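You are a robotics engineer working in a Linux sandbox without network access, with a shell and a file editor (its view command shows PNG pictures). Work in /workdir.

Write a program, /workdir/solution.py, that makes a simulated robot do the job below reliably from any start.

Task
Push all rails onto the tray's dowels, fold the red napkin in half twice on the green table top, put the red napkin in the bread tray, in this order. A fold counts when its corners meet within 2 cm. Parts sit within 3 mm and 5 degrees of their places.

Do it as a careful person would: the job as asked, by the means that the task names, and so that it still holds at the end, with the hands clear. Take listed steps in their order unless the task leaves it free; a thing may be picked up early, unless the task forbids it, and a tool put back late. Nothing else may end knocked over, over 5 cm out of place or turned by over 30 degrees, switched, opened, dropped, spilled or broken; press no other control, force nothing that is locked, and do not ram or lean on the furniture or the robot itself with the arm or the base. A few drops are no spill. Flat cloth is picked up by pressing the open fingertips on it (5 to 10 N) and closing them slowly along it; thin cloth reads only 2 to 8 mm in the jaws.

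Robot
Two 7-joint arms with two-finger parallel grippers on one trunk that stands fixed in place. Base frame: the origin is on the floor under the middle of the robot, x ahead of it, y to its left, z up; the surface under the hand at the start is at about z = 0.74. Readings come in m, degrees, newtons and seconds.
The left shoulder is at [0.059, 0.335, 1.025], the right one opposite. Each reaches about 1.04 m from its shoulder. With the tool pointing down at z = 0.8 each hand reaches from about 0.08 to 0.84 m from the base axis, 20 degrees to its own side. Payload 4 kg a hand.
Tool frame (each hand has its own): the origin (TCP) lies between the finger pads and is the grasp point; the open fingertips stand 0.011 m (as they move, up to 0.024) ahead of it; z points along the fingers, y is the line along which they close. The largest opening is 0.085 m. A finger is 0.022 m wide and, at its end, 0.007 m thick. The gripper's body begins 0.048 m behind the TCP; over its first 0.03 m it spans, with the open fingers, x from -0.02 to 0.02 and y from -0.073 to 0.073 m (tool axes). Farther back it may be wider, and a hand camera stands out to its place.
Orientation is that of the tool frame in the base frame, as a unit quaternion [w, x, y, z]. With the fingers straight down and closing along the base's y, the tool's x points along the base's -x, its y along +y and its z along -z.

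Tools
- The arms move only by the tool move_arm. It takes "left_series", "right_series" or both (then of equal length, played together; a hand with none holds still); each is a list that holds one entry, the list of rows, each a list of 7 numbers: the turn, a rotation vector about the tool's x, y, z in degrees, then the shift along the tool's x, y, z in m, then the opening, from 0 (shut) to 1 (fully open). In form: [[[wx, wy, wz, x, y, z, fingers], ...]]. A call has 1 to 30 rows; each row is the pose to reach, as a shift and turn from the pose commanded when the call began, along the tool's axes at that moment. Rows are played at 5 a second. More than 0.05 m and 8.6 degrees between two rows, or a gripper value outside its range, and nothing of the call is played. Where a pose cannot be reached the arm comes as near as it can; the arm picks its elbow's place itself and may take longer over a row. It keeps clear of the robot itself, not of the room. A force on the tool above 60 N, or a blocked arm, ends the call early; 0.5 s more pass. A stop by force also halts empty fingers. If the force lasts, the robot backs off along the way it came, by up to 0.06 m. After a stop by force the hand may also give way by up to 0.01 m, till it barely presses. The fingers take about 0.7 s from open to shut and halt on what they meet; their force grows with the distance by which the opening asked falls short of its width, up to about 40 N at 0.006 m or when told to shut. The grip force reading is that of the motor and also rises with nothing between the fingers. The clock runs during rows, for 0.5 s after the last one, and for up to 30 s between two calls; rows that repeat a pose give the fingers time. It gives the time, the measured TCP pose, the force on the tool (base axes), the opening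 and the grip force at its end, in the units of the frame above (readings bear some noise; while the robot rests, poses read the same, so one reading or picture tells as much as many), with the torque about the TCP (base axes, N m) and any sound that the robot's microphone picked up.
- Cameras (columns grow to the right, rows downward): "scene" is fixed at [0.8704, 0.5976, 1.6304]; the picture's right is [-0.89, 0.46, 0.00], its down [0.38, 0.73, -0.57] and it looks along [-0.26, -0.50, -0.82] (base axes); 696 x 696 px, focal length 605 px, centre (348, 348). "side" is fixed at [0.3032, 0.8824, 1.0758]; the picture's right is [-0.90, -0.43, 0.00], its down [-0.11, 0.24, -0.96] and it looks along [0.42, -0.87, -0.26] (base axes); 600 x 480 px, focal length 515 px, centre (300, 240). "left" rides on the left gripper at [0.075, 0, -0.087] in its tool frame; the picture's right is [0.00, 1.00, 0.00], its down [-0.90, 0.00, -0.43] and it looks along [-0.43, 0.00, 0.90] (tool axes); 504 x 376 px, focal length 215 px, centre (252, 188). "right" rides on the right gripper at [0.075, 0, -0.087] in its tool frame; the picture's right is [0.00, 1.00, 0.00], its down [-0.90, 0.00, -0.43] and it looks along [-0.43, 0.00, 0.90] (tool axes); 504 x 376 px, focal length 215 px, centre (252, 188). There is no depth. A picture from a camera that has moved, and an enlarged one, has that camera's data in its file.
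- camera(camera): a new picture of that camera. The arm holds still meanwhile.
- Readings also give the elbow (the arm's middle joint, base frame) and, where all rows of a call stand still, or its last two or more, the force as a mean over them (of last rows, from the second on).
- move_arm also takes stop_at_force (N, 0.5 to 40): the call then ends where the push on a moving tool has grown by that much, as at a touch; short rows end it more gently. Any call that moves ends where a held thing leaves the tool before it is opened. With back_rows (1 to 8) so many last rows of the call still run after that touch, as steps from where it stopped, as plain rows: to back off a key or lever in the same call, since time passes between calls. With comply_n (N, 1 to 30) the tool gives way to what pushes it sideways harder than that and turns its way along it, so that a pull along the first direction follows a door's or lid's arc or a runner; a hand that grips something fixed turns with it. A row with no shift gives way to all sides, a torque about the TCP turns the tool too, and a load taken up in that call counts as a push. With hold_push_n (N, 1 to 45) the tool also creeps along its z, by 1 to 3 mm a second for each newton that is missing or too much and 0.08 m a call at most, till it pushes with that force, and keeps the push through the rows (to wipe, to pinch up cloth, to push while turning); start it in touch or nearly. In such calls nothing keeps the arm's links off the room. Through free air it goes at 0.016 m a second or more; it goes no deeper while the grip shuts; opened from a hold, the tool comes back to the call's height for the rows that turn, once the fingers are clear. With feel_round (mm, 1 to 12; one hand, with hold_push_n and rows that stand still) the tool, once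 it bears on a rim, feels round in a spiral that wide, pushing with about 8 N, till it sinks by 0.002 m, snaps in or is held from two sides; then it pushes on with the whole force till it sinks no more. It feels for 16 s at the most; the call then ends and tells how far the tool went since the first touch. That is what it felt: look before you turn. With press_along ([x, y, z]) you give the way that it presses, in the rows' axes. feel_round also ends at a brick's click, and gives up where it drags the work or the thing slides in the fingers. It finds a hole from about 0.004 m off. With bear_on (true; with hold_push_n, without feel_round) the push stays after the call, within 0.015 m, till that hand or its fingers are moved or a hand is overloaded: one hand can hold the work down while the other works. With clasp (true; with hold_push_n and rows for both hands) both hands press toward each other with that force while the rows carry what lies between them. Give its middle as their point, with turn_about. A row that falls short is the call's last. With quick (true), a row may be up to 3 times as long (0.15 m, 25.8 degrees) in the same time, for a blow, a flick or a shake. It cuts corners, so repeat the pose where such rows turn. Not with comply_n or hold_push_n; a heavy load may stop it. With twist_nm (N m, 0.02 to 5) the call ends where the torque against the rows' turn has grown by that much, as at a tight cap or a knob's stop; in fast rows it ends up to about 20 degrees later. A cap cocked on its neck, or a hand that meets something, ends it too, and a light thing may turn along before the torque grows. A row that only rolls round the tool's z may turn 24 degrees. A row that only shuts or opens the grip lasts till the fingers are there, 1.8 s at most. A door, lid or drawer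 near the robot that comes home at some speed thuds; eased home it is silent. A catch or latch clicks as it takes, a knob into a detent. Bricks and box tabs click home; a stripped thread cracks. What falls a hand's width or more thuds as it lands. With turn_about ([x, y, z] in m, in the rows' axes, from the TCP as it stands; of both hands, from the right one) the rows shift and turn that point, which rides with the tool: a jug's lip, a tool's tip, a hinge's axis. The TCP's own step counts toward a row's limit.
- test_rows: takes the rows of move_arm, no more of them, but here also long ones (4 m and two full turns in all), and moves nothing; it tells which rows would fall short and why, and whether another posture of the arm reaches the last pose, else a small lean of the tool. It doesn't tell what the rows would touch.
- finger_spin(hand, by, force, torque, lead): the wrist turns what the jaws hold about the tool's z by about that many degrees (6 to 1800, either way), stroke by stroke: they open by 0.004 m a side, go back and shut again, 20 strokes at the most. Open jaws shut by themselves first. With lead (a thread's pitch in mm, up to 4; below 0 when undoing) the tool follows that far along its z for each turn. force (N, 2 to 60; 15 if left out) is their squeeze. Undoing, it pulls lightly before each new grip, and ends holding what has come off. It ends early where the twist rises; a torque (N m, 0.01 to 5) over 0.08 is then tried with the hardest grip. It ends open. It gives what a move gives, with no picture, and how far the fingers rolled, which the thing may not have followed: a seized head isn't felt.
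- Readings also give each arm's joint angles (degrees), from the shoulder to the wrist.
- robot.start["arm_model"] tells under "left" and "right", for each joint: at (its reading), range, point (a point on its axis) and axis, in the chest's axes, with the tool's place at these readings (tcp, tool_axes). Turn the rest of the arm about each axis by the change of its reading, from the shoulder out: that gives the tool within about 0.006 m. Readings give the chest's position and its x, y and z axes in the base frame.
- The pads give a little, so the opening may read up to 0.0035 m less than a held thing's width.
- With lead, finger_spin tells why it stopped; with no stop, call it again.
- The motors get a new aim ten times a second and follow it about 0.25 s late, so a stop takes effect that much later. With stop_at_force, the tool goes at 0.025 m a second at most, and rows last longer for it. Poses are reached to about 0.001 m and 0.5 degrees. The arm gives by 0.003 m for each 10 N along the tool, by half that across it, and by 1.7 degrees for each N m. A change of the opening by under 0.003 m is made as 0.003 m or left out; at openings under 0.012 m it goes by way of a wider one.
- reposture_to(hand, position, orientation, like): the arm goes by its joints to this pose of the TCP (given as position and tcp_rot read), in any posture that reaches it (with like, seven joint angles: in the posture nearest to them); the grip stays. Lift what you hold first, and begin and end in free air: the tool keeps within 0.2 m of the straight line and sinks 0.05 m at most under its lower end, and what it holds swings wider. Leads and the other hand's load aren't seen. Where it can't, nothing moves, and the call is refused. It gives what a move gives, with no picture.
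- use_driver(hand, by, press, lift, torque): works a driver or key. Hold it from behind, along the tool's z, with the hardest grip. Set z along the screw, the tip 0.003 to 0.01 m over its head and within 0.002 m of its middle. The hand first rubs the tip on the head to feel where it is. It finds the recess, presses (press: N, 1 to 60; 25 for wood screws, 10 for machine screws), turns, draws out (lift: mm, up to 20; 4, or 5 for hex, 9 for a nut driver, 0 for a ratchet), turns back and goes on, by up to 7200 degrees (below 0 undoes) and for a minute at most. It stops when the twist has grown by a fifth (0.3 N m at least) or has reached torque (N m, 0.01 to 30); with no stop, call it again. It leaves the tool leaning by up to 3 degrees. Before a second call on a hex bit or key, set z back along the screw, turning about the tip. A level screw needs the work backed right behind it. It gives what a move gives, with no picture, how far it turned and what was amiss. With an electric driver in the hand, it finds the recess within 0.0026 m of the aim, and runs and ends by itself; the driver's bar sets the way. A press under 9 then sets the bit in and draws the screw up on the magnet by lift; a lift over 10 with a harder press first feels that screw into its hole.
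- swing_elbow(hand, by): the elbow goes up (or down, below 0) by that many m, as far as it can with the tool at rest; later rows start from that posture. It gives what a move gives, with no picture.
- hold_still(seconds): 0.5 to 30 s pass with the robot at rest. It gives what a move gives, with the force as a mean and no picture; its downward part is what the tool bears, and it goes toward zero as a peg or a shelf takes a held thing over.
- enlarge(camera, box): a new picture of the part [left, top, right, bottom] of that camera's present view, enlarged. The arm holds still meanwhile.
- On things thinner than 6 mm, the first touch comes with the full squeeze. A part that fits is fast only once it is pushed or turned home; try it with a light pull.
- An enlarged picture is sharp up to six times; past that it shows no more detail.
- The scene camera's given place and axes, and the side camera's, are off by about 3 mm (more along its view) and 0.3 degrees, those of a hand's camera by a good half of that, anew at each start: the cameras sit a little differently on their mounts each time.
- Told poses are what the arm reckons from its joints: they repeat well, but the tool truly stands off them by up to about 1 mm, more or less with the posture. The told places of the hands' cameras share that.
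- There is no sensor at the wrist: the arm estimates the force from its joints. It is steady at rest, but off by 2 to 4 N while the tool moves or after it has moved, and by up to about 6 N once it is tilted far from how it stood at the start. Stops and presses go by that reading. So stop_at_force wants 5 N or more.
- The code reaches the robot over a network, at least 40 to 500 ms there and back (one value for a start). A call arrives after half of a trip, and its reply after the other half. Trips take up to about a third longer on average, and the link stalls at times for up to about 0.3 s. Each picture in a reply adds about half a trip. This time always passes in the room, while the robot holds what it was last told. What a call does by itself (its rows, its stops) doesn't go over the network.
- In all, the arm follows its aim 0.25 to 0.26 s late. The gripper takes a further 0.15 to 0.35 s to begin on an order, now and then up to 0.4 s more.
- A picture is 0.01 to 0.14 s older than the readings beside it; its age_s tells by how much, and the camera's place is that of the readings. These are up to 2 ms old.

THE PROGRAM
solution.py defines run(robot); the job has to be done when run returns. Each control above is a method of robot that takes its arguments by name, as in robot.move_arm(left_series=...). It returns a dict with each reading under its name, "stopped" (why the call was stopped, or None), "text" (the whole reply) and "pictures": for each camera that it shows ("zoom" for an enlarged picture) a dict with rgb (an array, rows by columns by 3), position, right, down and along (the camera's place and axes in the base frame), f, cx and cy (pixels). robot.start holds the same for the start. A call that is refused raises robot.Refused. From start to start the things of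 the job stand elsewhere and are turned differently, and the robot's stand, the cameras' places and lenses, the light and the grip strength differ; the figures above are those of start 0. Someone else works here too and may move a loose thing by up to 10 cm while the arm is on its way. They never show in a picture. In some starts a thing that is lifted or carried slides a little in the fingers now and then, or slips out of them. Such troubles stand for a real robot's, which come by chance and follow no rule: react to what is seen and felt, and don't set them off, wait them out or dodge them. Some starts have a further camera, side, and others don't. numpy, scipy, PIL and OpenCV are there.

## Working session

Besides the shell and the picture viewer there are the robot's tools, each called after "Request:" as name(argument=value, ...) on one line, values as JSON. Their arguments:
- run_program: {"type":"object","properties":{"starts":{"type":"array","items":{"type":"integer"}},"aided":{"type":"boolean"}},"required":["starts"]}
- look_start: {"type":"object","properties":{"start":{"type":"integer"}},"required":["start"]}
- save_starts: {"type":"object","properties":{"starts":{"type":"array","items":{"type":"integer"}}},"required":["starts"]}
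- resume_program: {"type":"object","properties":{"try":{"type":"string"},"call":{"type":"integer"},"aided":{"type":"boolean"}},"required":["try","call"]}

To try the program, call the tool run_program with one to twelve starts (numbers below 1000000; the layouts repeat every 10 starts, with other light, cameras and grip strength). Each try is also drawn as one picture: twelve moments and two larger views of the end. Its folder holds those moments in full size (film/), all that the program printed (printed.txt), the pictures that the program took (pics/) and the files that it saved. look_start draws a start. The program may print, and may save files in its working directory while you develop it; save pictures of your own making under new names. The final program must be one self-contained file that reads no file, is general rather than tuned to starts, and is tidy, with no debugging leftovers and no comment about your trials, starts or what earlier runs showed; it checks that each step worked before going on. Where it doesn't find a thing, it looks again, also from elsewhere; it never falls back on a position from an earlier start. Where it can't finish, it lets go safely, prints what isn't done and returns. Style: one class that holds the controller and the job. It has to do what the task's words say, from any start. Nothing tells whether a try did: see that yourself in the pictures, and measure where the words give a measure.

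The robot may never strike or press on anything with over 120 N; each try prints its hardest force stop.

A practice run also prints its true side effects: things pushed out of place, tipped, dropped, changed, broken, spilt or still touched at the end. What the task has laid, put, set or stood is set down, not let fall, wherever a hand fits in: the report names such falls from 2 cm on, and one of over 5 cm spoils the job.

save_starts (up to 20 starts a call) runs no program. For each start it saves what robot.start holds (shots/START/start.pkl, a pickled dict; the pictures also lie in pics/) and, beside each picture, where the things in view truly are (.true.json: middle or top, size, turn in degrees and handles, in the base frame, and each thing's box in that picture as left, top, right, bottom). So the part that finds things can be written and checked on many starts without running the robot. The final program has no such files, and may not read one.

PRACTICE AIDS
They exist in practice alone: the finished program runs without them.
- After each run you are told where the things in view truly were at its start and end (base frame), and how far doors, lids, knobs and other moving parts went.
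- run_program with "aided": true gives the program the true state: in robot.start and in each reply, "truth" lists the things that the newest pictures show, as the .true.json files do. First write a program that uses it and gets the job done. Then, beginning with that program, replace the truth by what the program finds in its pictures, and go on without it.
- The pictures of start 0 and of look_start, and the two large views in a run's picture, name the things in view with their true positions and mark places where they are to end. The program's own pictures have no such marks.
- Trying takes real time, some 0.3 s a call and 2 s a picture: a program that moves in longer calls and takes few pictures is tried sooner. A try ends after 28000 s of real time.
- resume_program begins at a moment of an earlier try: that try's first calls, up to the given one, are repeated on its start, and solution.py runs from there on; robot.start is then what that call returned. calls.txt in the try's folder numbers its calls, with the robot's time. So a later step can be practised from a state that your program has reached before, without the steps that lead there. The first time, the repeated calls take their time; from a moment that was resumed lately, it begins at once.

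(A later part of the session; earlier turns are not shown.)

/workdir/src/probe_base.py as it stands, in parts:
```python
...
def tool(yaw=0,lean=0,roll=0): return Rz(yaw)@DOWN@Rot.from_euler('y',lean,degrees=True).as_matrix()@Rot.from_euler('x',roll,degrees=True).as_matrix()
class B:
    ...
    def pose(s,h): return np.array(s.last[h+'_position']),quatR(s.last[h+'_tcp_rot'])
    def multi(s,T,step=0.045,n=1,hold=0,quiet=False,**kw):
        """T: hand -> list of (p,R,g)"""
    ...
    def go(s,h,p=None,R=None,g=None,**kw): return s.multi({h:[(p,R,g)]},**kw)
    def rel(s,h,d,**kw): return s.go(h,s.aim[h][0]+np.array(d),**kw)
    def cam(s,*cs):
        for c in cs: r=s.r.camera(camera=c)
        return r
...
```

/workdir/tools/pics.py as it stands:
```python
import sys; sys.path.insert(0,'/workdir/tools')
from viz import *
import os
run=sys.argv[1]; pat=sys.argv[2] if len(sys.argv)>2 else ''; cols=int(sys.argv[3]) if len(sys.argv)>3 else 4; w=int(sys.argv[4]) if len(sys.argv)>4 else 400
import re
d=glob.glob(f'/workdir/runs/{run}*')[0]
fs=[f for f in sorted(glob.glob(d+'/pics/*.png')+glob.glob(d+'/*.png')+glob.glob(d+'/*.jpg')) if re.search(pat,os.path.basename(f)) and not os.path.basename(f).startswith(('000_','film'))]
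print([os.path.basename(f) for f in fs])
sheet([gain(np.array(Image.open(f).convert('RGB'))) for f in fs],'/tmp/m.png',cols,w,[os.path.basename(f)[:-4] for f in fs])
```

Request:
run_program(starts=[0], aided=true)

```text
start 0: the program ran to its end; ended at 48 s after 34 calls; force stops 0; side effects: none; picture: runs/005_start0/film.png
truly, at the start (base frame, m): short tray rail middle [0.644, 0.134, 0.755], turned 4.0 degrees; short tray rail middle [0.663, 0.295, 0.755], turned -179.0 degrees; short tray rail middle [0.706, 0.21, 0.755], turned 12.0 degrees; long tray rail middle [0.709, 0.053, 0.755], turned 8.0 degrees; long tray rail middle [0.765, 0.38, 0.755], turned 3.0 degrees; red napkin middle [0.696, -0.08, 0.758], its own corners [[0.727, -0.055, 0.741], [0.767, -0.117, 0.759], [0.688, -0.214, 0.741], [0.616, 0.012, 0.741]], 32% lying open; green table top top [0.77, -0.08, 0.74], turned -90.0 degrees; bread tray inside top [0.675, -0.415, 0.752], turned -90.0 degrees; bread tray middle [0.71, -0.415, 0.758], turned -90.0 degrees
truly, at the end (base frame, m): short tray rail middle [0.445, -0.414, 0.765], turned -90.0 degrees; short tray rail middle [0.663, 0.295, 0.755], turned -179.0 degrees; short tray rail middle [0.706, 0.21, 0.755], turned 12.0 degrees; long tray rail middle [0.709, 0.053, 0.755], turned 8.0 degrees; long tray rail middle [0.765, 0.38, 0.755], turned 3.0 degrees; red napkin middle [0.696, -0.08, 0.758], its own corners [[0.727, -0.055, 0.741], [0.767, -0.117, 0.759], [0.688, -0.214, 0.741], [0.616, 0.012, 0.741]], 32% lying open; green table top top [0.77, -0.08, 0.74], turned -90.0 degrees; bread tray inside top [0.566, -0.414, 0.751], turned -90.0 degrees; bread tray middle [0.601, -0.414, 0.757],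 turned -90.0 degrees
 gap 0.0161 40.3 J [ 22  48  27  97   8  40 -98] t 23.4 real 3.0  
    pull [-0.49, -0.23, -1.33]
    [('short ', [0.554, -0.415, 0.772], -90.0, 0), ('bread ', [0.71, -0.415, 0.758], -90.0, 0)]
go r [ 0.554 -0.415  0.769] err [ 0.1 -0.4 14.8] [-0.32 -0.16  0.04] F [-6.1, 1.4, 31.2] gap 0.0161 40.1 J [  22   49   27   97    8   39 -100] t 26.1 real 5.3  
     [-6.15, 1.38, 30.91]
    [('short ', [0.554, -0.415, 0.767], -90.0, 0), ('bread ', [0.71, -0.415, 0.758], -90.0, 0)]
go r [ 0.554 -0.415  0.789] err [-0.3  0.2 -0.2] [0.09 0.13 0.22] F [-1.2, 1.1, -1.5] gap 0.0161 39.7 J [ 22  48  27  97   8  40 -99] t 27.4 real 3.6  
    pull [-0.65, 0.69, -1.13]
    [('short ', [0.554, -0.415, 0.772], -90.0, 0), ('bread ', [0.71, -0.415, 0.758], -90.0, 0)]
go r [ 0.554 -0.415  0.765] err [ 0.2  0.1 16.5] [-0.48 -0.16  0.04] F [-8.7, 1.2, 32.8] gap 0.0161 39.3 J [  22   49   27   97    8   39 -100] t 30.4 real 7.1  
     [-8.73, 1.19, 32.96]
    [('short ', [0.554, -0.415, 0.767], -90.0, 0), ('bread ', [0.71, -0.415, 0.758], -90.0, 0)]
go r [ 0.554 -0.415  0.789] err [-0.4  0.3 -0.2] [0.09 0.13 0.22] F [-1.1, -0.9, 0.0] gap 0.0161 40.7 J [ 22  48  27  97   8  40 -99] t 31.7 real 3.4  
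    pull [-1.17, -0.64, -0.3]
    [('short ', [0.554, -0.414, 0.774], -90.0, 1), ('bread ', [0.71, -0.415, 0.758], -90.0, 0)]
go r [ 0.554 -0.415  0.784] err [-0.2  0.2  0. ] [0.09 0.13 0.22] F [-0.2, -0.3, -0.3] gap 0.0161 39.8 J [ 22  49  27  97   8  39 -99] t 32.9 real 3.2  
go r [ 0.554 -0.415  0.784] err [-0.2  0.2  0. ] [0.09 0.13 0.22] F [-0.3, -0.4, 0.6] gap 0.0341 0.1 J [ 22  49  27  97   8  39 -99] t 34.5 real 1.8  
go r [ 0.554 -0.415  0.784] err [-0.2  0.2 -0.1] [0.09 0.13 0.22] F [-0.4, -0.1, 1.2] gap 0.0161 39.8 J [ 22  49  27  97   8  39 -99] t 36.2 real 2.9  
go r [ 0.444 -0.415  0.784] err [1.1 0.5 0.1] [ 0.01 -0.14  0.11] F [3.4, -0.1, 1.5] gap 0.0161 39.4 J [  28   42   31  119   11   26 -104] t 39.4 real 7.3  
    [('short ', [0.445, -0.414, 0.767], -90.0, 0), ('bread ', [0.602, -0.414, 0.757], -90.0, 0)]
go r [ 0.444 -0.415  0.784] err [-0.2  0.   0. ] [ 0.01 -0.14  0.11] F [0.9, -0.9, 0.8] gap 0.0341 0.0 J [  28   42   31  119   11   26 -104] t 41.0 real 2.1  
go r [ 0.444 -0.415  0.884] err [-0.4 -0.1  0.3] [ 0.09 -0.22  0.13] F [0.2, 0.5, -0.3] gap 0.0341 0.2 J [  32   28   35  115   14   42 -101] t 42.3 real 1.8  
go r [ 0.36 -0.15  0.66] err [-0.5 -0.1 -0.3] [ 0.12 -0.02 -0.15] F [-0.4, 1.3, -1.2] gap 0.0853 0.1 J [  1  64  -8 140  31 -41  39] t 47.4 real 7.9
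```

```bash
cd /workdir; sed 's/J \[.*real [0-9.]*//' runs/005_start0/printed.txt | cut -c1-200 | tail -n +8; python3 tools/pics.py 005 '0(3[5-9]|[4-9].)_' 3 600
```

```text
go r [ 0.554 -0.415  0.784] err [0.2 0.  0.1] [-0.07  0.13  0.22] F [-2.6, -0.7, 1.8] gap 0.0161 39.8   
go r [ 0.554 -0.415  0.777] err [0.4 0.  7.1] [-0.15  0.02  0.08] F [-5.6, 0.1, 15.2] gap 0.0161 39.9   
     [-5.5, 0.45, 15.65]
    [('short ', [0.554, -0.415, 0.767], -90.0, 0), ('bread ', [0.71, -0.415, 0.758], -90.0, 0)]
go r [ 0.554 -0.415  0.789] err [ 0.1  0.1 -0.2] [0.17 0.05 0.24] F [-0.5, -0.1, -1.5] gap 0.0161 39.8   
    pull [0.0, -0.27, -1.31]
    [('short ', [0.554, -0.415, 0.772], -90.0, 0), ('bread ', [0.71, -0.415, 0.758], -90.0, 0)]
go r [ 0.554 -0.415  0.773] err [ 0.1 -0.1 10.6] [-0.08 -0.08  0.02] F [-5.2, -0.4, 23.7] gap 0.0161 39.8   
     [-5.17, -0.33, 23.52]
    [('short ', [0.554, -0.415, 0.767], -90.0, 0), ('bread ', [0.71, -0.415, 0.758], -90.0, 0)]
go r [ 0.554 -0.415  0.789] err [-0.2  0.  -0.3] [0.17 0.09 0.4 ] F [-0.9, -0.3, -2.0] gap 0.0161 40.3   
    pull [-0.49, -0.23, -1.33]
    [('short ', [0.554, -0.415, 0.772], -90.0, 0), ('bread ', [0.71, -0.415, 0.758], -90.0, 0)]
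go r [ 0.554 -0.415  0.769] err [ 0.1 -0.4 14.8] [-0.32 -0.16  0.04] F [-6.1, 1.4, 31.2] gap 0.0161 40.1   
     [-6.15, 1.38, 30.91]
    [('short ', [0.554, -0.415, 0.767], -90.0, 0), ('bread ', [0.71, -0.415, 0.758], -90.0, 0)]
go r [ 0.554 -0.415  0.789] err [-0.3  0.2 -0.2] [0.09 0.13 0.22] F [-1.2, 1.1, -1.5] gap 0.0161 39.7   
    pull [-0.65, 0.69, -1.13]
    [('short ', [0.554, -0.415, 0.772], -90.0, 0), ('bread ', [0.71, -0.415, 0.758], -90.0, 0)]
go r [ 0.554 -0.415  0.765] err [ 0.2  0.1 16.5] [-0.48 -0.16  0.04] F [-8.7, 1.2, 32.8] gap 0.0161 39.3   
     [-8.73, 1.19, 32.96]
    [('short ', [0.554, -0.415, 0.767], -90.0, 0), ('bread ', [0.71, -0.415, 0.758], -90.0, 0)]
go r [ 0.554 -0.415  0.789] err [-0.4  0.3 -0.2] [0.09 0.13 0.22] F [-1.1, -0.9, 0.0] gap 0.0161 40.7   
    pull [-1.17, -0.64, -0.3]
    [('short ', [0.554, -0.414, 0.774], -90.0, 1), ('bread ', [0.71, -0.415, 0.758], -90.0, 0)]
go r [ 0.554 -0.415  0.784] err [-0.2  0.2  0. ] [0.09 0.13 0.22] F [-0.2, -0.3, -0.3] gap 0.0161 39.8   
go r [ 0.554 -0.415  0.784] err [-0.2  0.2  0. ] [0.09 0.13 0.22] F [-0.3, -0.4, 0.6] gap 0.0341 0.1   
go r [ 0.554 -0.415  0.784] err [-0.2  0.2 -0.1] [0.09 0.13 0.22] F [-0.4, -0.1, 1.2] gap 0.0161 39.8   
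go r [ 0.444 -0.415  0.784] err [1.1 0.5 0.1] [ 0.01 -0.14  0.11] F [3.4, -0.1, 1.5] gap 0.0161 39.4   
    [('short ', [0.445, -0.414, 0.767], -90.0, 0), ('bread ', [0.602, -0.414, 0.757], -90.0, 0)]
go r [ 0.444 -0.415  0.784] err [-0.2  0.   0. ] [ 0.01 -0.14  0.11] F [0.9, -0.9, 0.8] gap 0.0341 0.0   
go r [ 0.444 -0.415  0.884] err [-0.4 -0.1  0.3] [ 0.09 -0.22  0.13] F [0.2, 0.5, -0.3] gap 0.0341 0.2   
go r [ 0.36 -0.15  0.66] err [-0.5 -0.1 -0.3] [ 0.12 -0.02 -0.15] F [-0.4, 1.3, -1.2] gap 0.0853 0.1   
['039_right.png', '040_side.png', '041_zoom.png']
```

View /tmp/m.png

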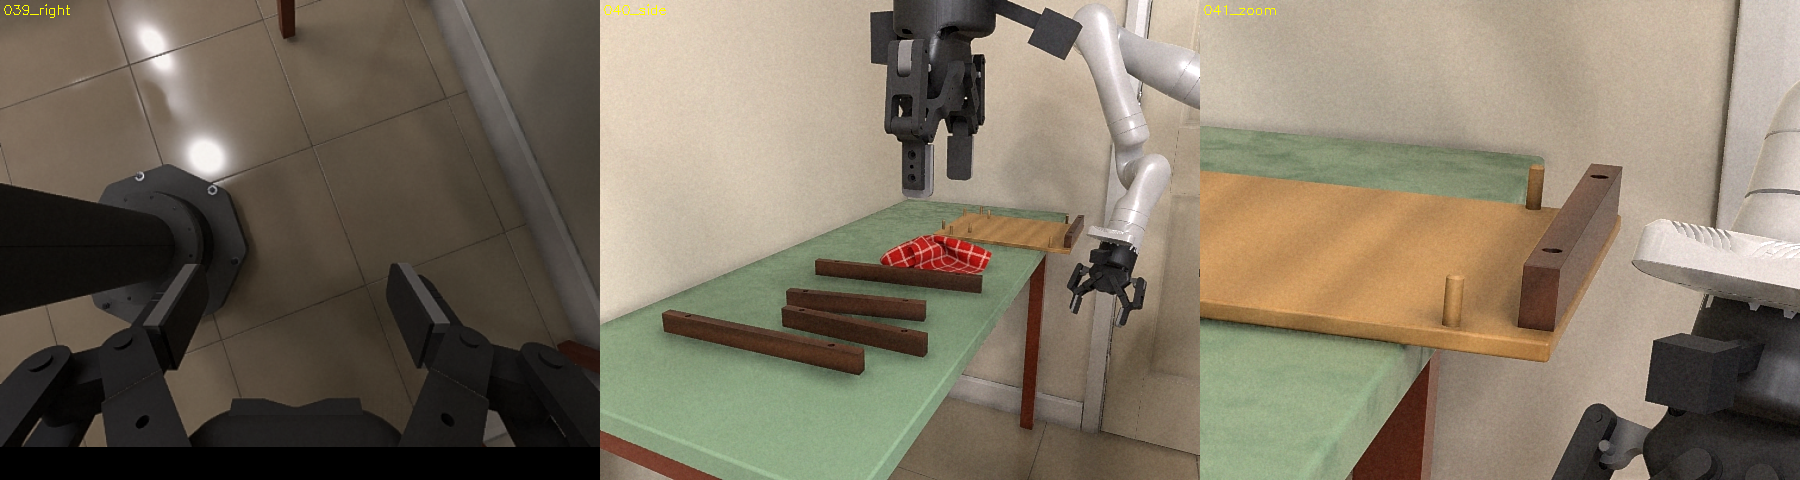

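```bash
cd /workdir
cat src/probe_base.py > solution.py; cat >> solution.py <<'E'
def run(robot):
    b=B(robot); h='right'; t0=time.time()
    def tr(n='bread tray',cam='scene'): 
        T=[t for t in robot.camera(camera=cam)['truth'] if t['name']==n]; print('   ',T); return T[0]
    nap=[t for t in robot.start['truth'] if 'napkin' in t['name']][0]
    ty=[t for t in robot.start['truth'] if 'inside' in t['name']][0]['top'][1]
    b.multi({h:[((0.554,ty+0.085,0.86),tool(-180),0.4)],'left':[((0.45,0.35,1.02),tool(180),None)]},hold=1)
    b.go(h,(0.554,ty+0.085,0.779),hold=1)
    b.go(h,g=0,hold=1)
    b.rel(h,(0,0,0.006),hold=1); tr(cam=h)
    b.rel(h,(-0.11,0,0),step=0.015,hold=1); tr(cam=h)
    b.rel(h,(0.11,0,0),step=0.015,hold=1); tr(cam=h)
    b.rel(h,(0,0,-0.006),hold=1); b.go(h,g=0.4); b.rel(h,(0,0,0.1)); tr(cam=h)
    c=np.array(nap['own_corners'][2]); d=np.array(nap['centre'])-c; d[2]=0; d/=np.linalg.norm(d); p=c+0.022*d
    b.go(h,(p[0],p[1],0.79),tool(-180),0.45,hold=1); b.cam(h)
    b.go(h,(p[0],p[1],0.75),stop_at_force=6)
    b.go(h,g=0,n=10,hold=2,hold_push_n=8); b.cam(h)
    b.rel(h,(0,0,0.05),step=0.02,hold=1); b.cam(h); b.aim[h]=b.pose(h)
    b.go(h,(0.62,-0.15,1.0),step=0.03,hold=1); tr('red napkin')
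    b.go(h,(0.62,-0.15,1.2),tool(-180,50),step=0.03,hold=5); tr('red napkin'); b.cam('side',h)
    b.go('left',(0.5,0.2,0.95),tool(100,80),hold=1); b.cam('left')
    b.go(h,(0.40,-0.1,1.1),tool(-180,50),step=0.03,hold=1); 
    b.go(h,(0.40,-0.1,0.83),tool(-180,20),step=0.03,hold=1); 
    b.go(h,(0.80,-0.15,0.83),tool(-180,30),step=0.03,hold=1); tr('red napkin'); b.cam('side',h)
    print('real',time.time()-t0)
E
```

```text
(no output)
```

Request:
run_program(starts=[0,2], aided=true)

```text
start 0: the program ran to its end; ended at 47 s after 34 calls; force stops 0; side effects: napkin is still touched; picture: runs/006_start0/film.png
truly, at the start (base frame, m): short tray rail middle [0.644, 0.134, 0.755], turned 4.0 degrees; short tray rail middle [0.663, 0.295, 0.755], turned -179.0 degrees; short tray rail middle [0.706, 0.21, 0.755], turned 12.0 degrees; long tray rail middle [0.709, 0.053, 0.755], turned 8.0 degrees; long tray rail middle [0.765, 0.38, 0.755], turned 3.0 degrees; red napkin middle [0.696, -0.08, 0.758], its own corners [[0.727, -0.055, 0.741], [0.767, -0.117, 0.759], [0.688, -0.214, 0.741], [0.616, 0.012, 0.741]], 32% lying open; green table top top [0.77, -0.08, 0.74], turned -90.0 degrees; bread tray inside top [0.675, -0.415, 0.752], turned -90.0 degrees; bread tray middle [0.71, -0.415, 0.758], turned -90.0 degrees
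truly, at the end (base frame, m): short tray rail middle [0.644, 0.134, 0.755], turned 4.0 degrees; short tray rail middle [0.663, 0.295, 0.755], turned -179.0 degrees; short tray rail middle [0.706, 0.21, 0.755], turned 12.0 degrees; long tray rail middle [0.709, 0.053, 0.755], turned 8.0 degrees; long tray rail middle [0.765, 0.38, 0.755], turned 3.0 degrees; red napkin middle [0.615, -0.142, 0.745], its own corners [[0.48, -0.072, 0.656], [0.536, -0.086, 0.741], [0.822, -0.147, 0.776], [0.561, -0.263, 0.741]], 41% lying open; green table top top [0.77, -0.08, 0.74], turned -90.0 degrees; bread tray middle [0.713, -0.41, 0.758], turned -88.0 degrees
 0.6] gap 0.0372 0.1 J [  8  60 -10  57   9  64 -17] t 20.1 real 2.0  
go r [ 0.6893 -0.192   0.75  ] err [-0.   0.3 14.2] [0.23 0.   0.11] F [-0.9, -0.4, 1.4] gap 0.0375 0.0 J [  8  62 -10  57   9  61 -17] t 22.2 real 6.2 stopped in row 1 (right hand): the force on the tool changed by as much as was asked; the  
go r [ 0.6893 -0.1917  0.7642] err [ 1.5 -0.6  1.1] [-0.23 -0.34 -0.12] F [1.8, 2.6, 8.2] gap 0.0009 39.6 J [  8  62  -9  57  10  61 -18] t 26.7 real 20.2  
go r [ 0.6908 -0.1923  0.8153] err [-1.6  0.8 -6.8] [0.   0.46 0.  ] F [-0.4, 1.5, 2.8] gap 0.0003 39.9 J [  8  59 -10  56   9  66 -17] t 28.2 real 7.2  
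go r [ 0.62 -0.15  1.  ] err [-0.3 -0.2  0.8] [0. 0. 0.] F [-0.2, 0.5, 1.6] gap 0.0003 40.2 J [ 13  42 -10  55   7  84 -22] t 30.6 real 9.6  
    [{'name': 'red napkin', 'centre': [0.653, -0.111, 0.805], 'corners': [[0.688, -0.004, 0.746], [0.574, -0.161, 0.79], [0.713, -0.218, 0.741], [0.77, -0.051, 0.746]], 'top_z': 0.978, 'own_corners': [[0.72, -0.062, 0.741], [0.713, -0.218, 0.741], [0.636, -0.174, 0.957], [0.567, -0.096, 0.741]], 'lies_open': 0.27}]
go r [ 0.62 -0.15  1.2 ] err [-0.8 -0.4  0. ] [ 0.05  0.1  -0.1 ] F [-0.4, 1.3, -1.0] gap 0.0003 39.9 J [ 26   8  -4  90  35  42 -47] t 33.7 real 12.2  
    [{'name': 'red napkin', 'centre': [0.63, -0.154, 0.967], 'corners': [[0.615, -0.091, 0.773], [0.571, -0.174, 0.859], [0.643, -0.208, 0.868], [0.707, -0.18, 0.902]], 'top_z': 1.182, 'own_corners': [[0.623, -0.097, 0.763], [0.643, -0.116, 0.886], [0.669, -0.147, 1.168], [0.707, -0.18, 0.902]], 'lies_open': 0.1}]
go l [0.5  0.2  0.95] err [ 0.1 -0.8  0.4] [-0.12 -0.37  0.05] F [-0.4, 0.4, 0.4] gap 0.0853 0.0 J [-55  64 -50 110 -48  50 141] t 37.8 real 16.3  
go r [ 0.4 -0.1  1.1] err [-0.3 -1.2  0.3] [0.1  0.1  0.05] F [-0.7, 0.0, -0.8] gap 0.0003 39.9 J [ 43  -4 -21 121  57  53 -97] t 40.5 real 13.1  
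go r [ 0.4  -0.1   0.83] err [ 0.1 -0.3  0.3] [ 0.23 -0.28  0.04] F [-1.0, 2.3, -0.7] gap 0.0003 39.6 J [  34   27  -13  127   61   23 -101] t 43.2 real 16.9  
go r [ 0.8  -0.15  0.83] err [-0.3 -0.6  0.9] [-0.03 -0.16  0.11] F [-1.1, 0.3, -0.8] gap 0.0 39.6 J [  5  58 -26  66  51  38 -50] t 46.8 real 22.5  
    [{'name': 'red napkin', 'centre': [0.615, -0.142, 0.745], 'corners': [[0.468, -0.046, 0.718], [0.501, -0.198, 0.742], [0.808, -0.175, 0.8], [0.82, -0.131, 0.797]], 'top_z': 0.808, 'own_corners': [[0.471, -0.072, 0.658], [0.536, -0.086, 0.741], [0.822, -0.147, 0.776], [0.561, -0.263, 0.741]], 'lies_open': 0.41}]
real 189.00229287147522

start 2: the program ran to its end; ended at 54 s after 34 calls; force stops 0; side effects: none; picture: runs/006_start2/film.png
truly, at the start (base frame, m): short tray rail middle [0.731, 0.133, 0.755], turned 172.0 degrees; short tray rail middle [0.701, 0.193, 0.755], turned 5.0 degrees; short tray rail middle [0.691, 0.261, 0.755], turned 3.0 degrees; long tray rail middle [0.739, 0.313, 0.755], turned -2.0 degrees; long tray rail middle [0.78, 0.397, 0.755], turned 9.0 degrees; red napkin middle [0.689, -0.113, 0.753], its own corners [[0.724, -0.092, 0.74], [0.78, -0.139, 0.757], [0.687, -0.262, 0.741], [0.578, -0.015, 0.741]], 38% lying open; green table top top [0.77, -0.08, 0.74], turned -90.0 degrees; bread tray inside top [0.675, -0.415, 0.752], turned -90.0 degrees; bread tray middle [0.71, -0.415, 0.758], turned -90.0 degrees
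truly, at the end (base frame, m): short tray rail middle [0.731, 0.133, 0.755], turned 172.0 degrees; short tray rail middle [0.701, 0.193, 0.755], turned 5.0 degrees; short tray rail middle [0.691, 0.261, 0.755], turned 3.0 degrees; long tray rail middle [0.739, 0.313, 0.755], turned -2.0 degrees; long tray rail middle [0.78, 0.397, 0.755], turned 9.0 degrees; red napkin middle [0.689, -0.113, 0.753], its own corners [[0.724, -0.092, 0.74], [0.78, -0.139, 0.757], [0.687, -0.262, 0.741], [0.578, -0.015, 0.741]], 38% lying open; green table top top [0.77, -0.08, 0.74], turned -90.0 degrees; bread tray inside top [0.675, -0.415, 0.752], turned -90.0 degrees; bread tray middle [0.71, -0.415, 0.758], turned -90.0 degrees
0.776]}]
go r [ 0.6873 -0.24    0.79  ] err [-234.1  121.4   89. ] [ 0.13 -0.13 86.03] F [0.6, 1.4, 1.0] gap 0.0367 0.1 J [ 12  32 -23 100  15  51  44] t 23.0 real 2.2  
go r [ 0.6873 -0.24    0.75  ] err [-233.7  121.3   89.4] [ 0.13  0.   86.03] F [-0.1, 0.4, 1.2] gap 0.0367 0.0 J [ 14  36 -22 103  17  45  42] t 25.5 real 3.2  
go r [ 0.6873 -0.24    0.75  ] err [-233.6  121.5   61.3] [ 0.13  0.13 86.03] F [-0.8, 0.9, 1.7] gap 0.0 16.3 J [ 14  38 -20 104  19  41  41] t 29.9 real 8.1  
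go r [ 0.4537 -0.1185  0.8613] err [-0.2  0.2 -0.2] [0. 0. 0.] F [0.1, 0.0, 0.1] gap 0.0 16.3 J [ 13  33 -23 101  16  49  43] t 31.6 real 2.9  
go r [ 0.62 -0.15  1.  ] err [-0.4 -0.4 -0.3] [ 0.   -0.    0.08] F [0.2, -0.2, 1.2] gap 0.0 16.7 J [  8  43 -22  55  15  85  60] t 34.4 real 3.7  
    [{'name': 'red napkin', 'centre': [0.689, -0.113, 0.753], 'corners': [[0.578, -0.015, 0.741], [0.58, -0.205, 0.742], [0.687, -0.262, 0.741], [0.751, -0.02, 0.747]], 'top_z': 0.785, 'own_corners': [[0.724, -0.092, 0.74], [0.78, -0.139, 0.757], [0.687, -0.262, 0.741], [0.578, -0.015, 0.741]], 'lies_open': 0.38}]
go r [ 0.62 -0.15  1.2 ] err [-0.9  0.1  0.8] [-0.3  -0.05  0.11] F [0.5, 1.1, -0.6] gap 0.0 15.9 J [ 37   8   9  90  32  41 -45] t 39.0 real 8.6  
    [{'name': 'red napkin', 'centre': [0.689, -0.113, 0.753], 'corners': [[0.578, -0.015, 0.741], [0.58, -0.205, 0.742], [0.687, -0.262, 0.741], [0.751, -0.02, 0.747]], 'top_z': 0.785, 'own_corners': [[0.724, -0.092, 0.74], [0.78, -0.139, 0.757], [0.687, -0.262, 0.741], [0.578, -0.015, 0.741]], 'lies_open': 0.38}]
go l [0.5  0.2  0.95] err [-270.4  209.    30.7] [ -0.1   -0.03 -88.84] F [3.1, 2.3, 3.9] gap 0.0851 0.1 J [  18   64   60  100   -3  112 -130] t 43.4 real 6.2  
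go r [ 0.4 -0.1  1.1] err [-1.1 -0.2  0.6] [-0.05 -0.41  0.1 ] F [2.3, 0.6, 0.5] gap 0.0 16.4 J [ 55  -4 -10 121  59  54 -98] t 46.2 real 3.9  
go r [ 0.4  -0.1   0.83] err [-0.2  0.6 -0.1] [-0.11 -0.28 -0.02] F [0.9, 0.9, 1.1] gap 0.0 16.1 J [ 41  27  -4 127  55  20 -96] t 49.1 real 3.8  
go r [ 0.8  -0.15  0.83] err [0.1 0.1 1.4] [-0.11 -0.13 -0.03] F [1.1, 0.0, 0.0] gap 0.0 16.3 J [  8  57 -20  66  44  36 -46] t 52.8 real 4.3  
    [{'name': 'red napkin', 'centre': [0.689, -0.113, 0.753], 'corners': [[0.578, -0.015, 0.741], [0.58, -0.205, 0.742], [0.687, -0.262, 0.741], [0.751, -0.02, 0.747]], 'top_z': 0.785, 'own_corners': [[0.724, -0.092, 0.74], [0.78, -0.139, 0.757], [0.687, -0.262, 0.741], [0.578, -0.015, 0.741]], 'lies_open': 0.38}]
real 97.04741930961609
```

```bash
cd /workdir; sed 's/J \[.*\] t/t/' runs/006_start0/printed.txt | cut -c1-330; python3 tools/pics.py 006 '0(2[0-9]|[3-9].)_' 4 480
```

```text
go r [ 0.554 -0.33   0.86 ] err [ 0.1 -0.1 -0.3] [-0.   -0.11  0.  ] F [-0.4, 0.8, 1.7] gap 0.0332 0.1 t 5.9 real 12.4  
go l [0.45 0.35 1.02] err [0.5 0.4 0.1] [-0.11 -0.11 -0.23] F [0.2, 0.2, -0.6] gap 0.0853 0.1 t 5.9 real 12.4  
go r [ 0.554 -0.33   0.779] err [-0.7  0.5 -0.4] [-0.    0.    0.11] F [0.1, 1.2, 1.3] gap 0.0332 0.0 t 7.0 real 3.5  
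go r [ 0.554 -0.33   0.779] err [-0.7 -0.  -0.1] [-0.  0.  0.] F [1.5, 0.6, 1.4] gap 0.0081 40.2 t 8.6 real 4.7  
go r [ 0.554 -0.33   0.785] err [-0.6 -0.1 -1. ] [-0.    0.11  0.11] F [1.9, 1.4, -2.0] gap 0.0081 40.2 t 9.6 real 3.6  
    [{'name': 'bread tray', 'centre': [0.71, -0.415, 0.761], 'size': [0.27, 0.33, 0.036], 'yaw': -90.0, 'tilt': 1, 'foot_top_z': [0.74, 0.781]}]
go r [ 0.444 -0.33   0.785] err [-0.6  0.2 -0.3] [-0.   -0.11  0.  ] F [-0.8, -0.1, -2.4] gap 0.0081 39.3 t 12.1 real 5.3  
    [{'name': 'bread tray', 'centre': [0.609, -0.395, 0.761], 'size': [0.27, 0.33, 0.036], 'yaw': -83.0, 'tilt': 1, 'foot_top_z': [0.74, 0.782]}]
go r [ 0.554 -0.33   0.785] err [ 0.1 -0.2 -0.3] [-0.    0.    0.11] F [-1.0, 0.1, -2.9] gap 0.0081 39.7 t 14.5 real 4.1  
    [{'name': 'bread tray', 'centre': [0.713, -0.41, 0.761], 'size': [0.27, 0.33, 0.036], 'yaw': -88.0, 'tilt': 1, 'foot_top_z': [0.74, 0.782]}]
go r [ 0.554 -0.33   0.779] err [-0.3 -0.2  0.2] [-0.   -0.11  0.  ] F [-0.9, 0.0, -2.2] gap 0.0081 39.6 t 15.6 real 3.1  
go r [ 0.554 -0.33   0.779] err [-0.2 -0.3  0.4] [-0.   -0.11  0.  ] F [-0.5, -0.4, 0.1] gap 0.0344 0.1 t 16.8 real 1.9  
go r [ 0.554 -0.33   0.879] err [-0.1 -0.4  0.7] [-0.   -0.11  0.  ] F [-0.7, 0.6, -1.2] gap 0.0344 0.0 t 18.1 real 1.8  
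    [{'name': 'bread tray', 'centre': [0.713, -0.41, 0.758], 'size': [0.27, 0.33, 0.036], 'yaw': -88.0, 'tilt': 0, 'foot_top_z': [0.74, 0.776]}]
go r [ 0.6893 -0.192   0.79  ] err [-0.6  0.3 -0.6] [0.23 0.   0.11] F [-0.3, -0.5, 0.6] gap 0.0372 0.1 t 20.1 real 2.0  
go r [ 0.6893 -0.192   0.75  ] err [-0.   0.3 14.2] [0.23 0.   0.11] F [-0.9, -0.4, 1.4] gap 0.0375 0.0 t 22.2 real 6.2 stopped in row 1 (right hand): the force on the tool changed by as much as was asked; the  
go r [ 0.6893 -0.1917  0.7642] err [ 1.5 -0.6  1.1] [-0.23 -0.34 -0.12] F [1.8, 2.6, 8.2] gap 0.0009 39.6 t 26.7 real 20.2  
go r [ 0.6908 -0.1923  0.8153] err [-1.6  0.8 -6.8] [0.   0.46 0.  ] F [-0.4, 1.5, 2.8] gap 0.0003 39.9 t 28.2 real 7.2  
go r [ 0.62 -0.15  1.  ] err [-0.3 -0.2  0.8] [0. 0. 0.] F [-0.2, 0.5, 1.6] gap 0.0003 40.2 t 30.6 real 9.6  
    [{'name': 'red napkin', 'centre': [0.653, -0.111, 0.805], 'corners': [[0.688, -0.004, 0.746], [0.574, -0.161, 0.79], [0.713, -0.218, 0.741], [0.77, -0.051, 0.746]], 'top_z': 0.978, 'own_corners': [[0.72, -0.062, 0.741], [0.713, -0.218, 0.741], [0.636, -0.174, 0.957], [0.567, -0.096, 0.741]], 'lies_open': 0.27}]
go r [ 0.62 -0.15  1.2 ] err [-0.8 -0.4  0. ] [ 0.05  0.1  -0.1 ] F [-0.4, 1.3, -1.0] gap 0.0003 39.9 t 33.7 real 12.2  
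    [{'name': 'red napkin', 'centre': [0.63, -0.154, 0.967], 'corners': [[0.615, -0.091, 0.773], [0.571, -0.174, 0.859], [0.643, -0.208, 0.868], [0.707, -0.18, 0.902]], 'top_z': 1.182, 'own_corners': [[0.623, -0.097, 0.763], [0.643, -0.116, 0.886], [0.669, -0.147, 1.168], [0.707, -0.18, 0.902]], 'lies_open': 0.1}]
go l [0.5  0.2  0.95] err [ 0.1 -0.8  0.4] [-0.12 -0.37  0.05] F [-0.4, 0.4, 0.4] gap 0.0853 0.0 t 37.8 real 16.3  
go r [ 0.4 -0.1  1.1] err [-0.3 -1.2  0.3] [0.1  0.1  0.05] F [-0.7, 0.0, -0.8] gap 0.0003 39.9 t 40.5 real 13.1  
go r [ 0.4  -0.1   0.83] err [ 0.1 -0.3  0.3] [ 0.23 -0.28  0.04] F [-1.0, 2.3, -0.7] gap 0.0003 39.6 t 43.2 real 16.9  
go r [ 0.8  -0.15  0.83] err [-0.3 -0.6  0.9] [-0.03 -0.16  0.11] F [-1.1, 0.3, -0.8] gap 0.0 39.6 t 46.8 real 22.5  
    [{'name': 'red napkin', 'centre': [0.615, -0.142, 0.745], 'corners': [[0.468, -0.046, 0.718], [0.501, -0.198, 0.742], [0.808, -0.175, 0.8], [0.82, -0.131, 0.797]], 'top_z': 0.808, 'own_corners': [[0.471, -0.072, 0.658], [0.536, -0.086, 0.741], [0.822, -0.147, 0.776], [0.561, -0.263, 0.741]], 'lies_open': 0.41}]
real 189.00229287147522
['022_right.png', '025_right.png', '027_scene.png', '029_scene.png', '030_side.png', '031_right.png', '033_left.png', '039_scene.png', '040_side.png', '041_right.png']
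```

View /tmp/m.png

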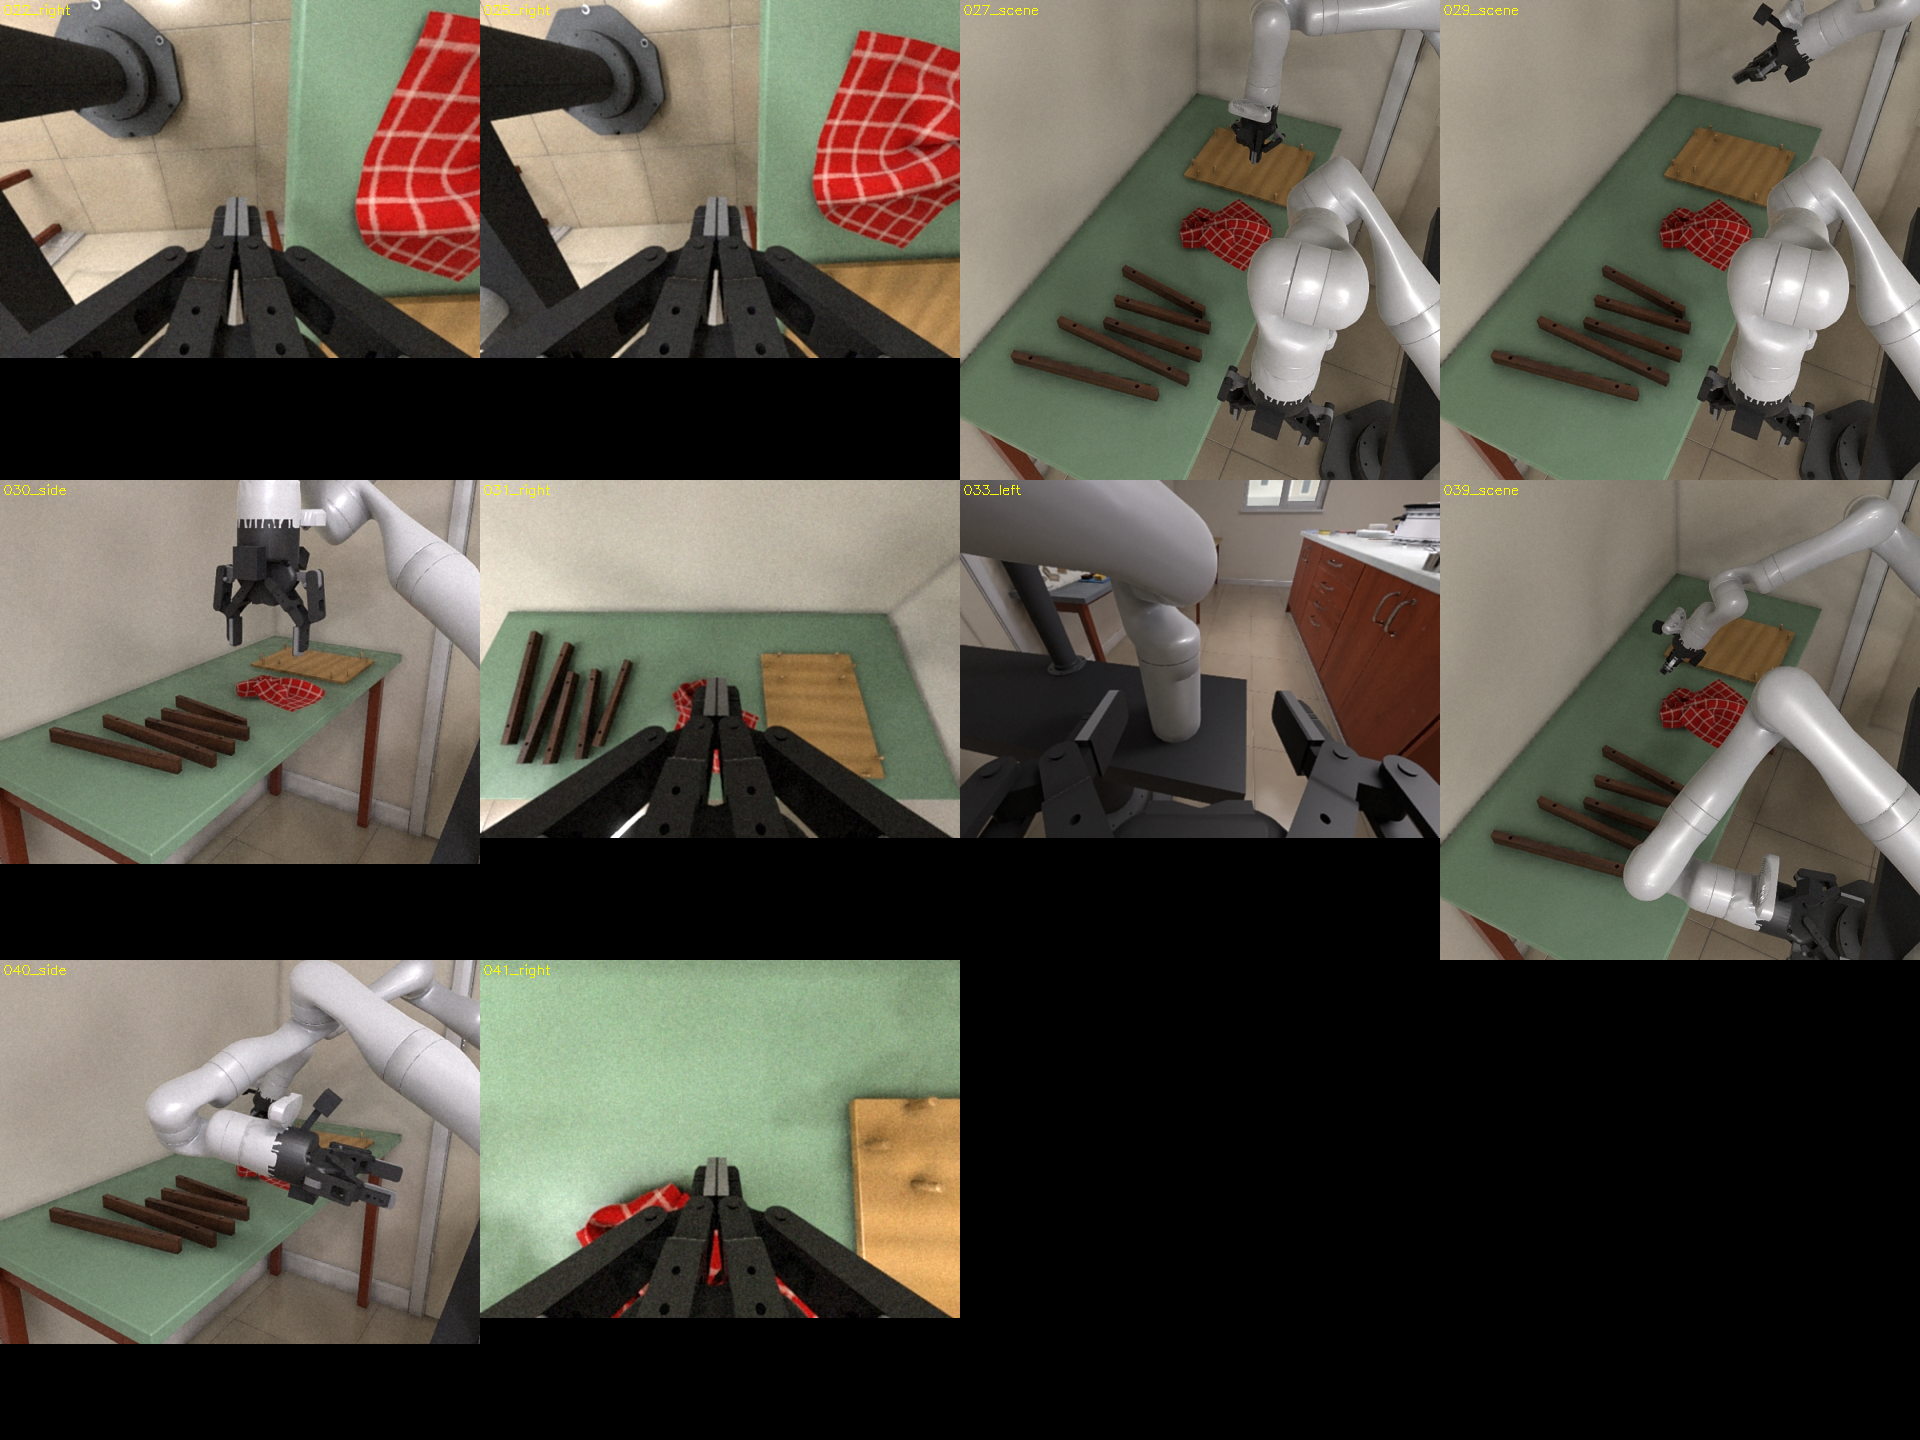

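```bash
cd /workdir; python3 tools/pics.py 006_start0 '0(2[0-9]|[3-9].)_' 5 380
```

```text
['022_right.png', '024_right.png', '026_scene.png', '028_scene.png', '029_side.png', '030_right.png', '032_left.png', '038_scene.png', '039_side.png', '040_right.png']
```

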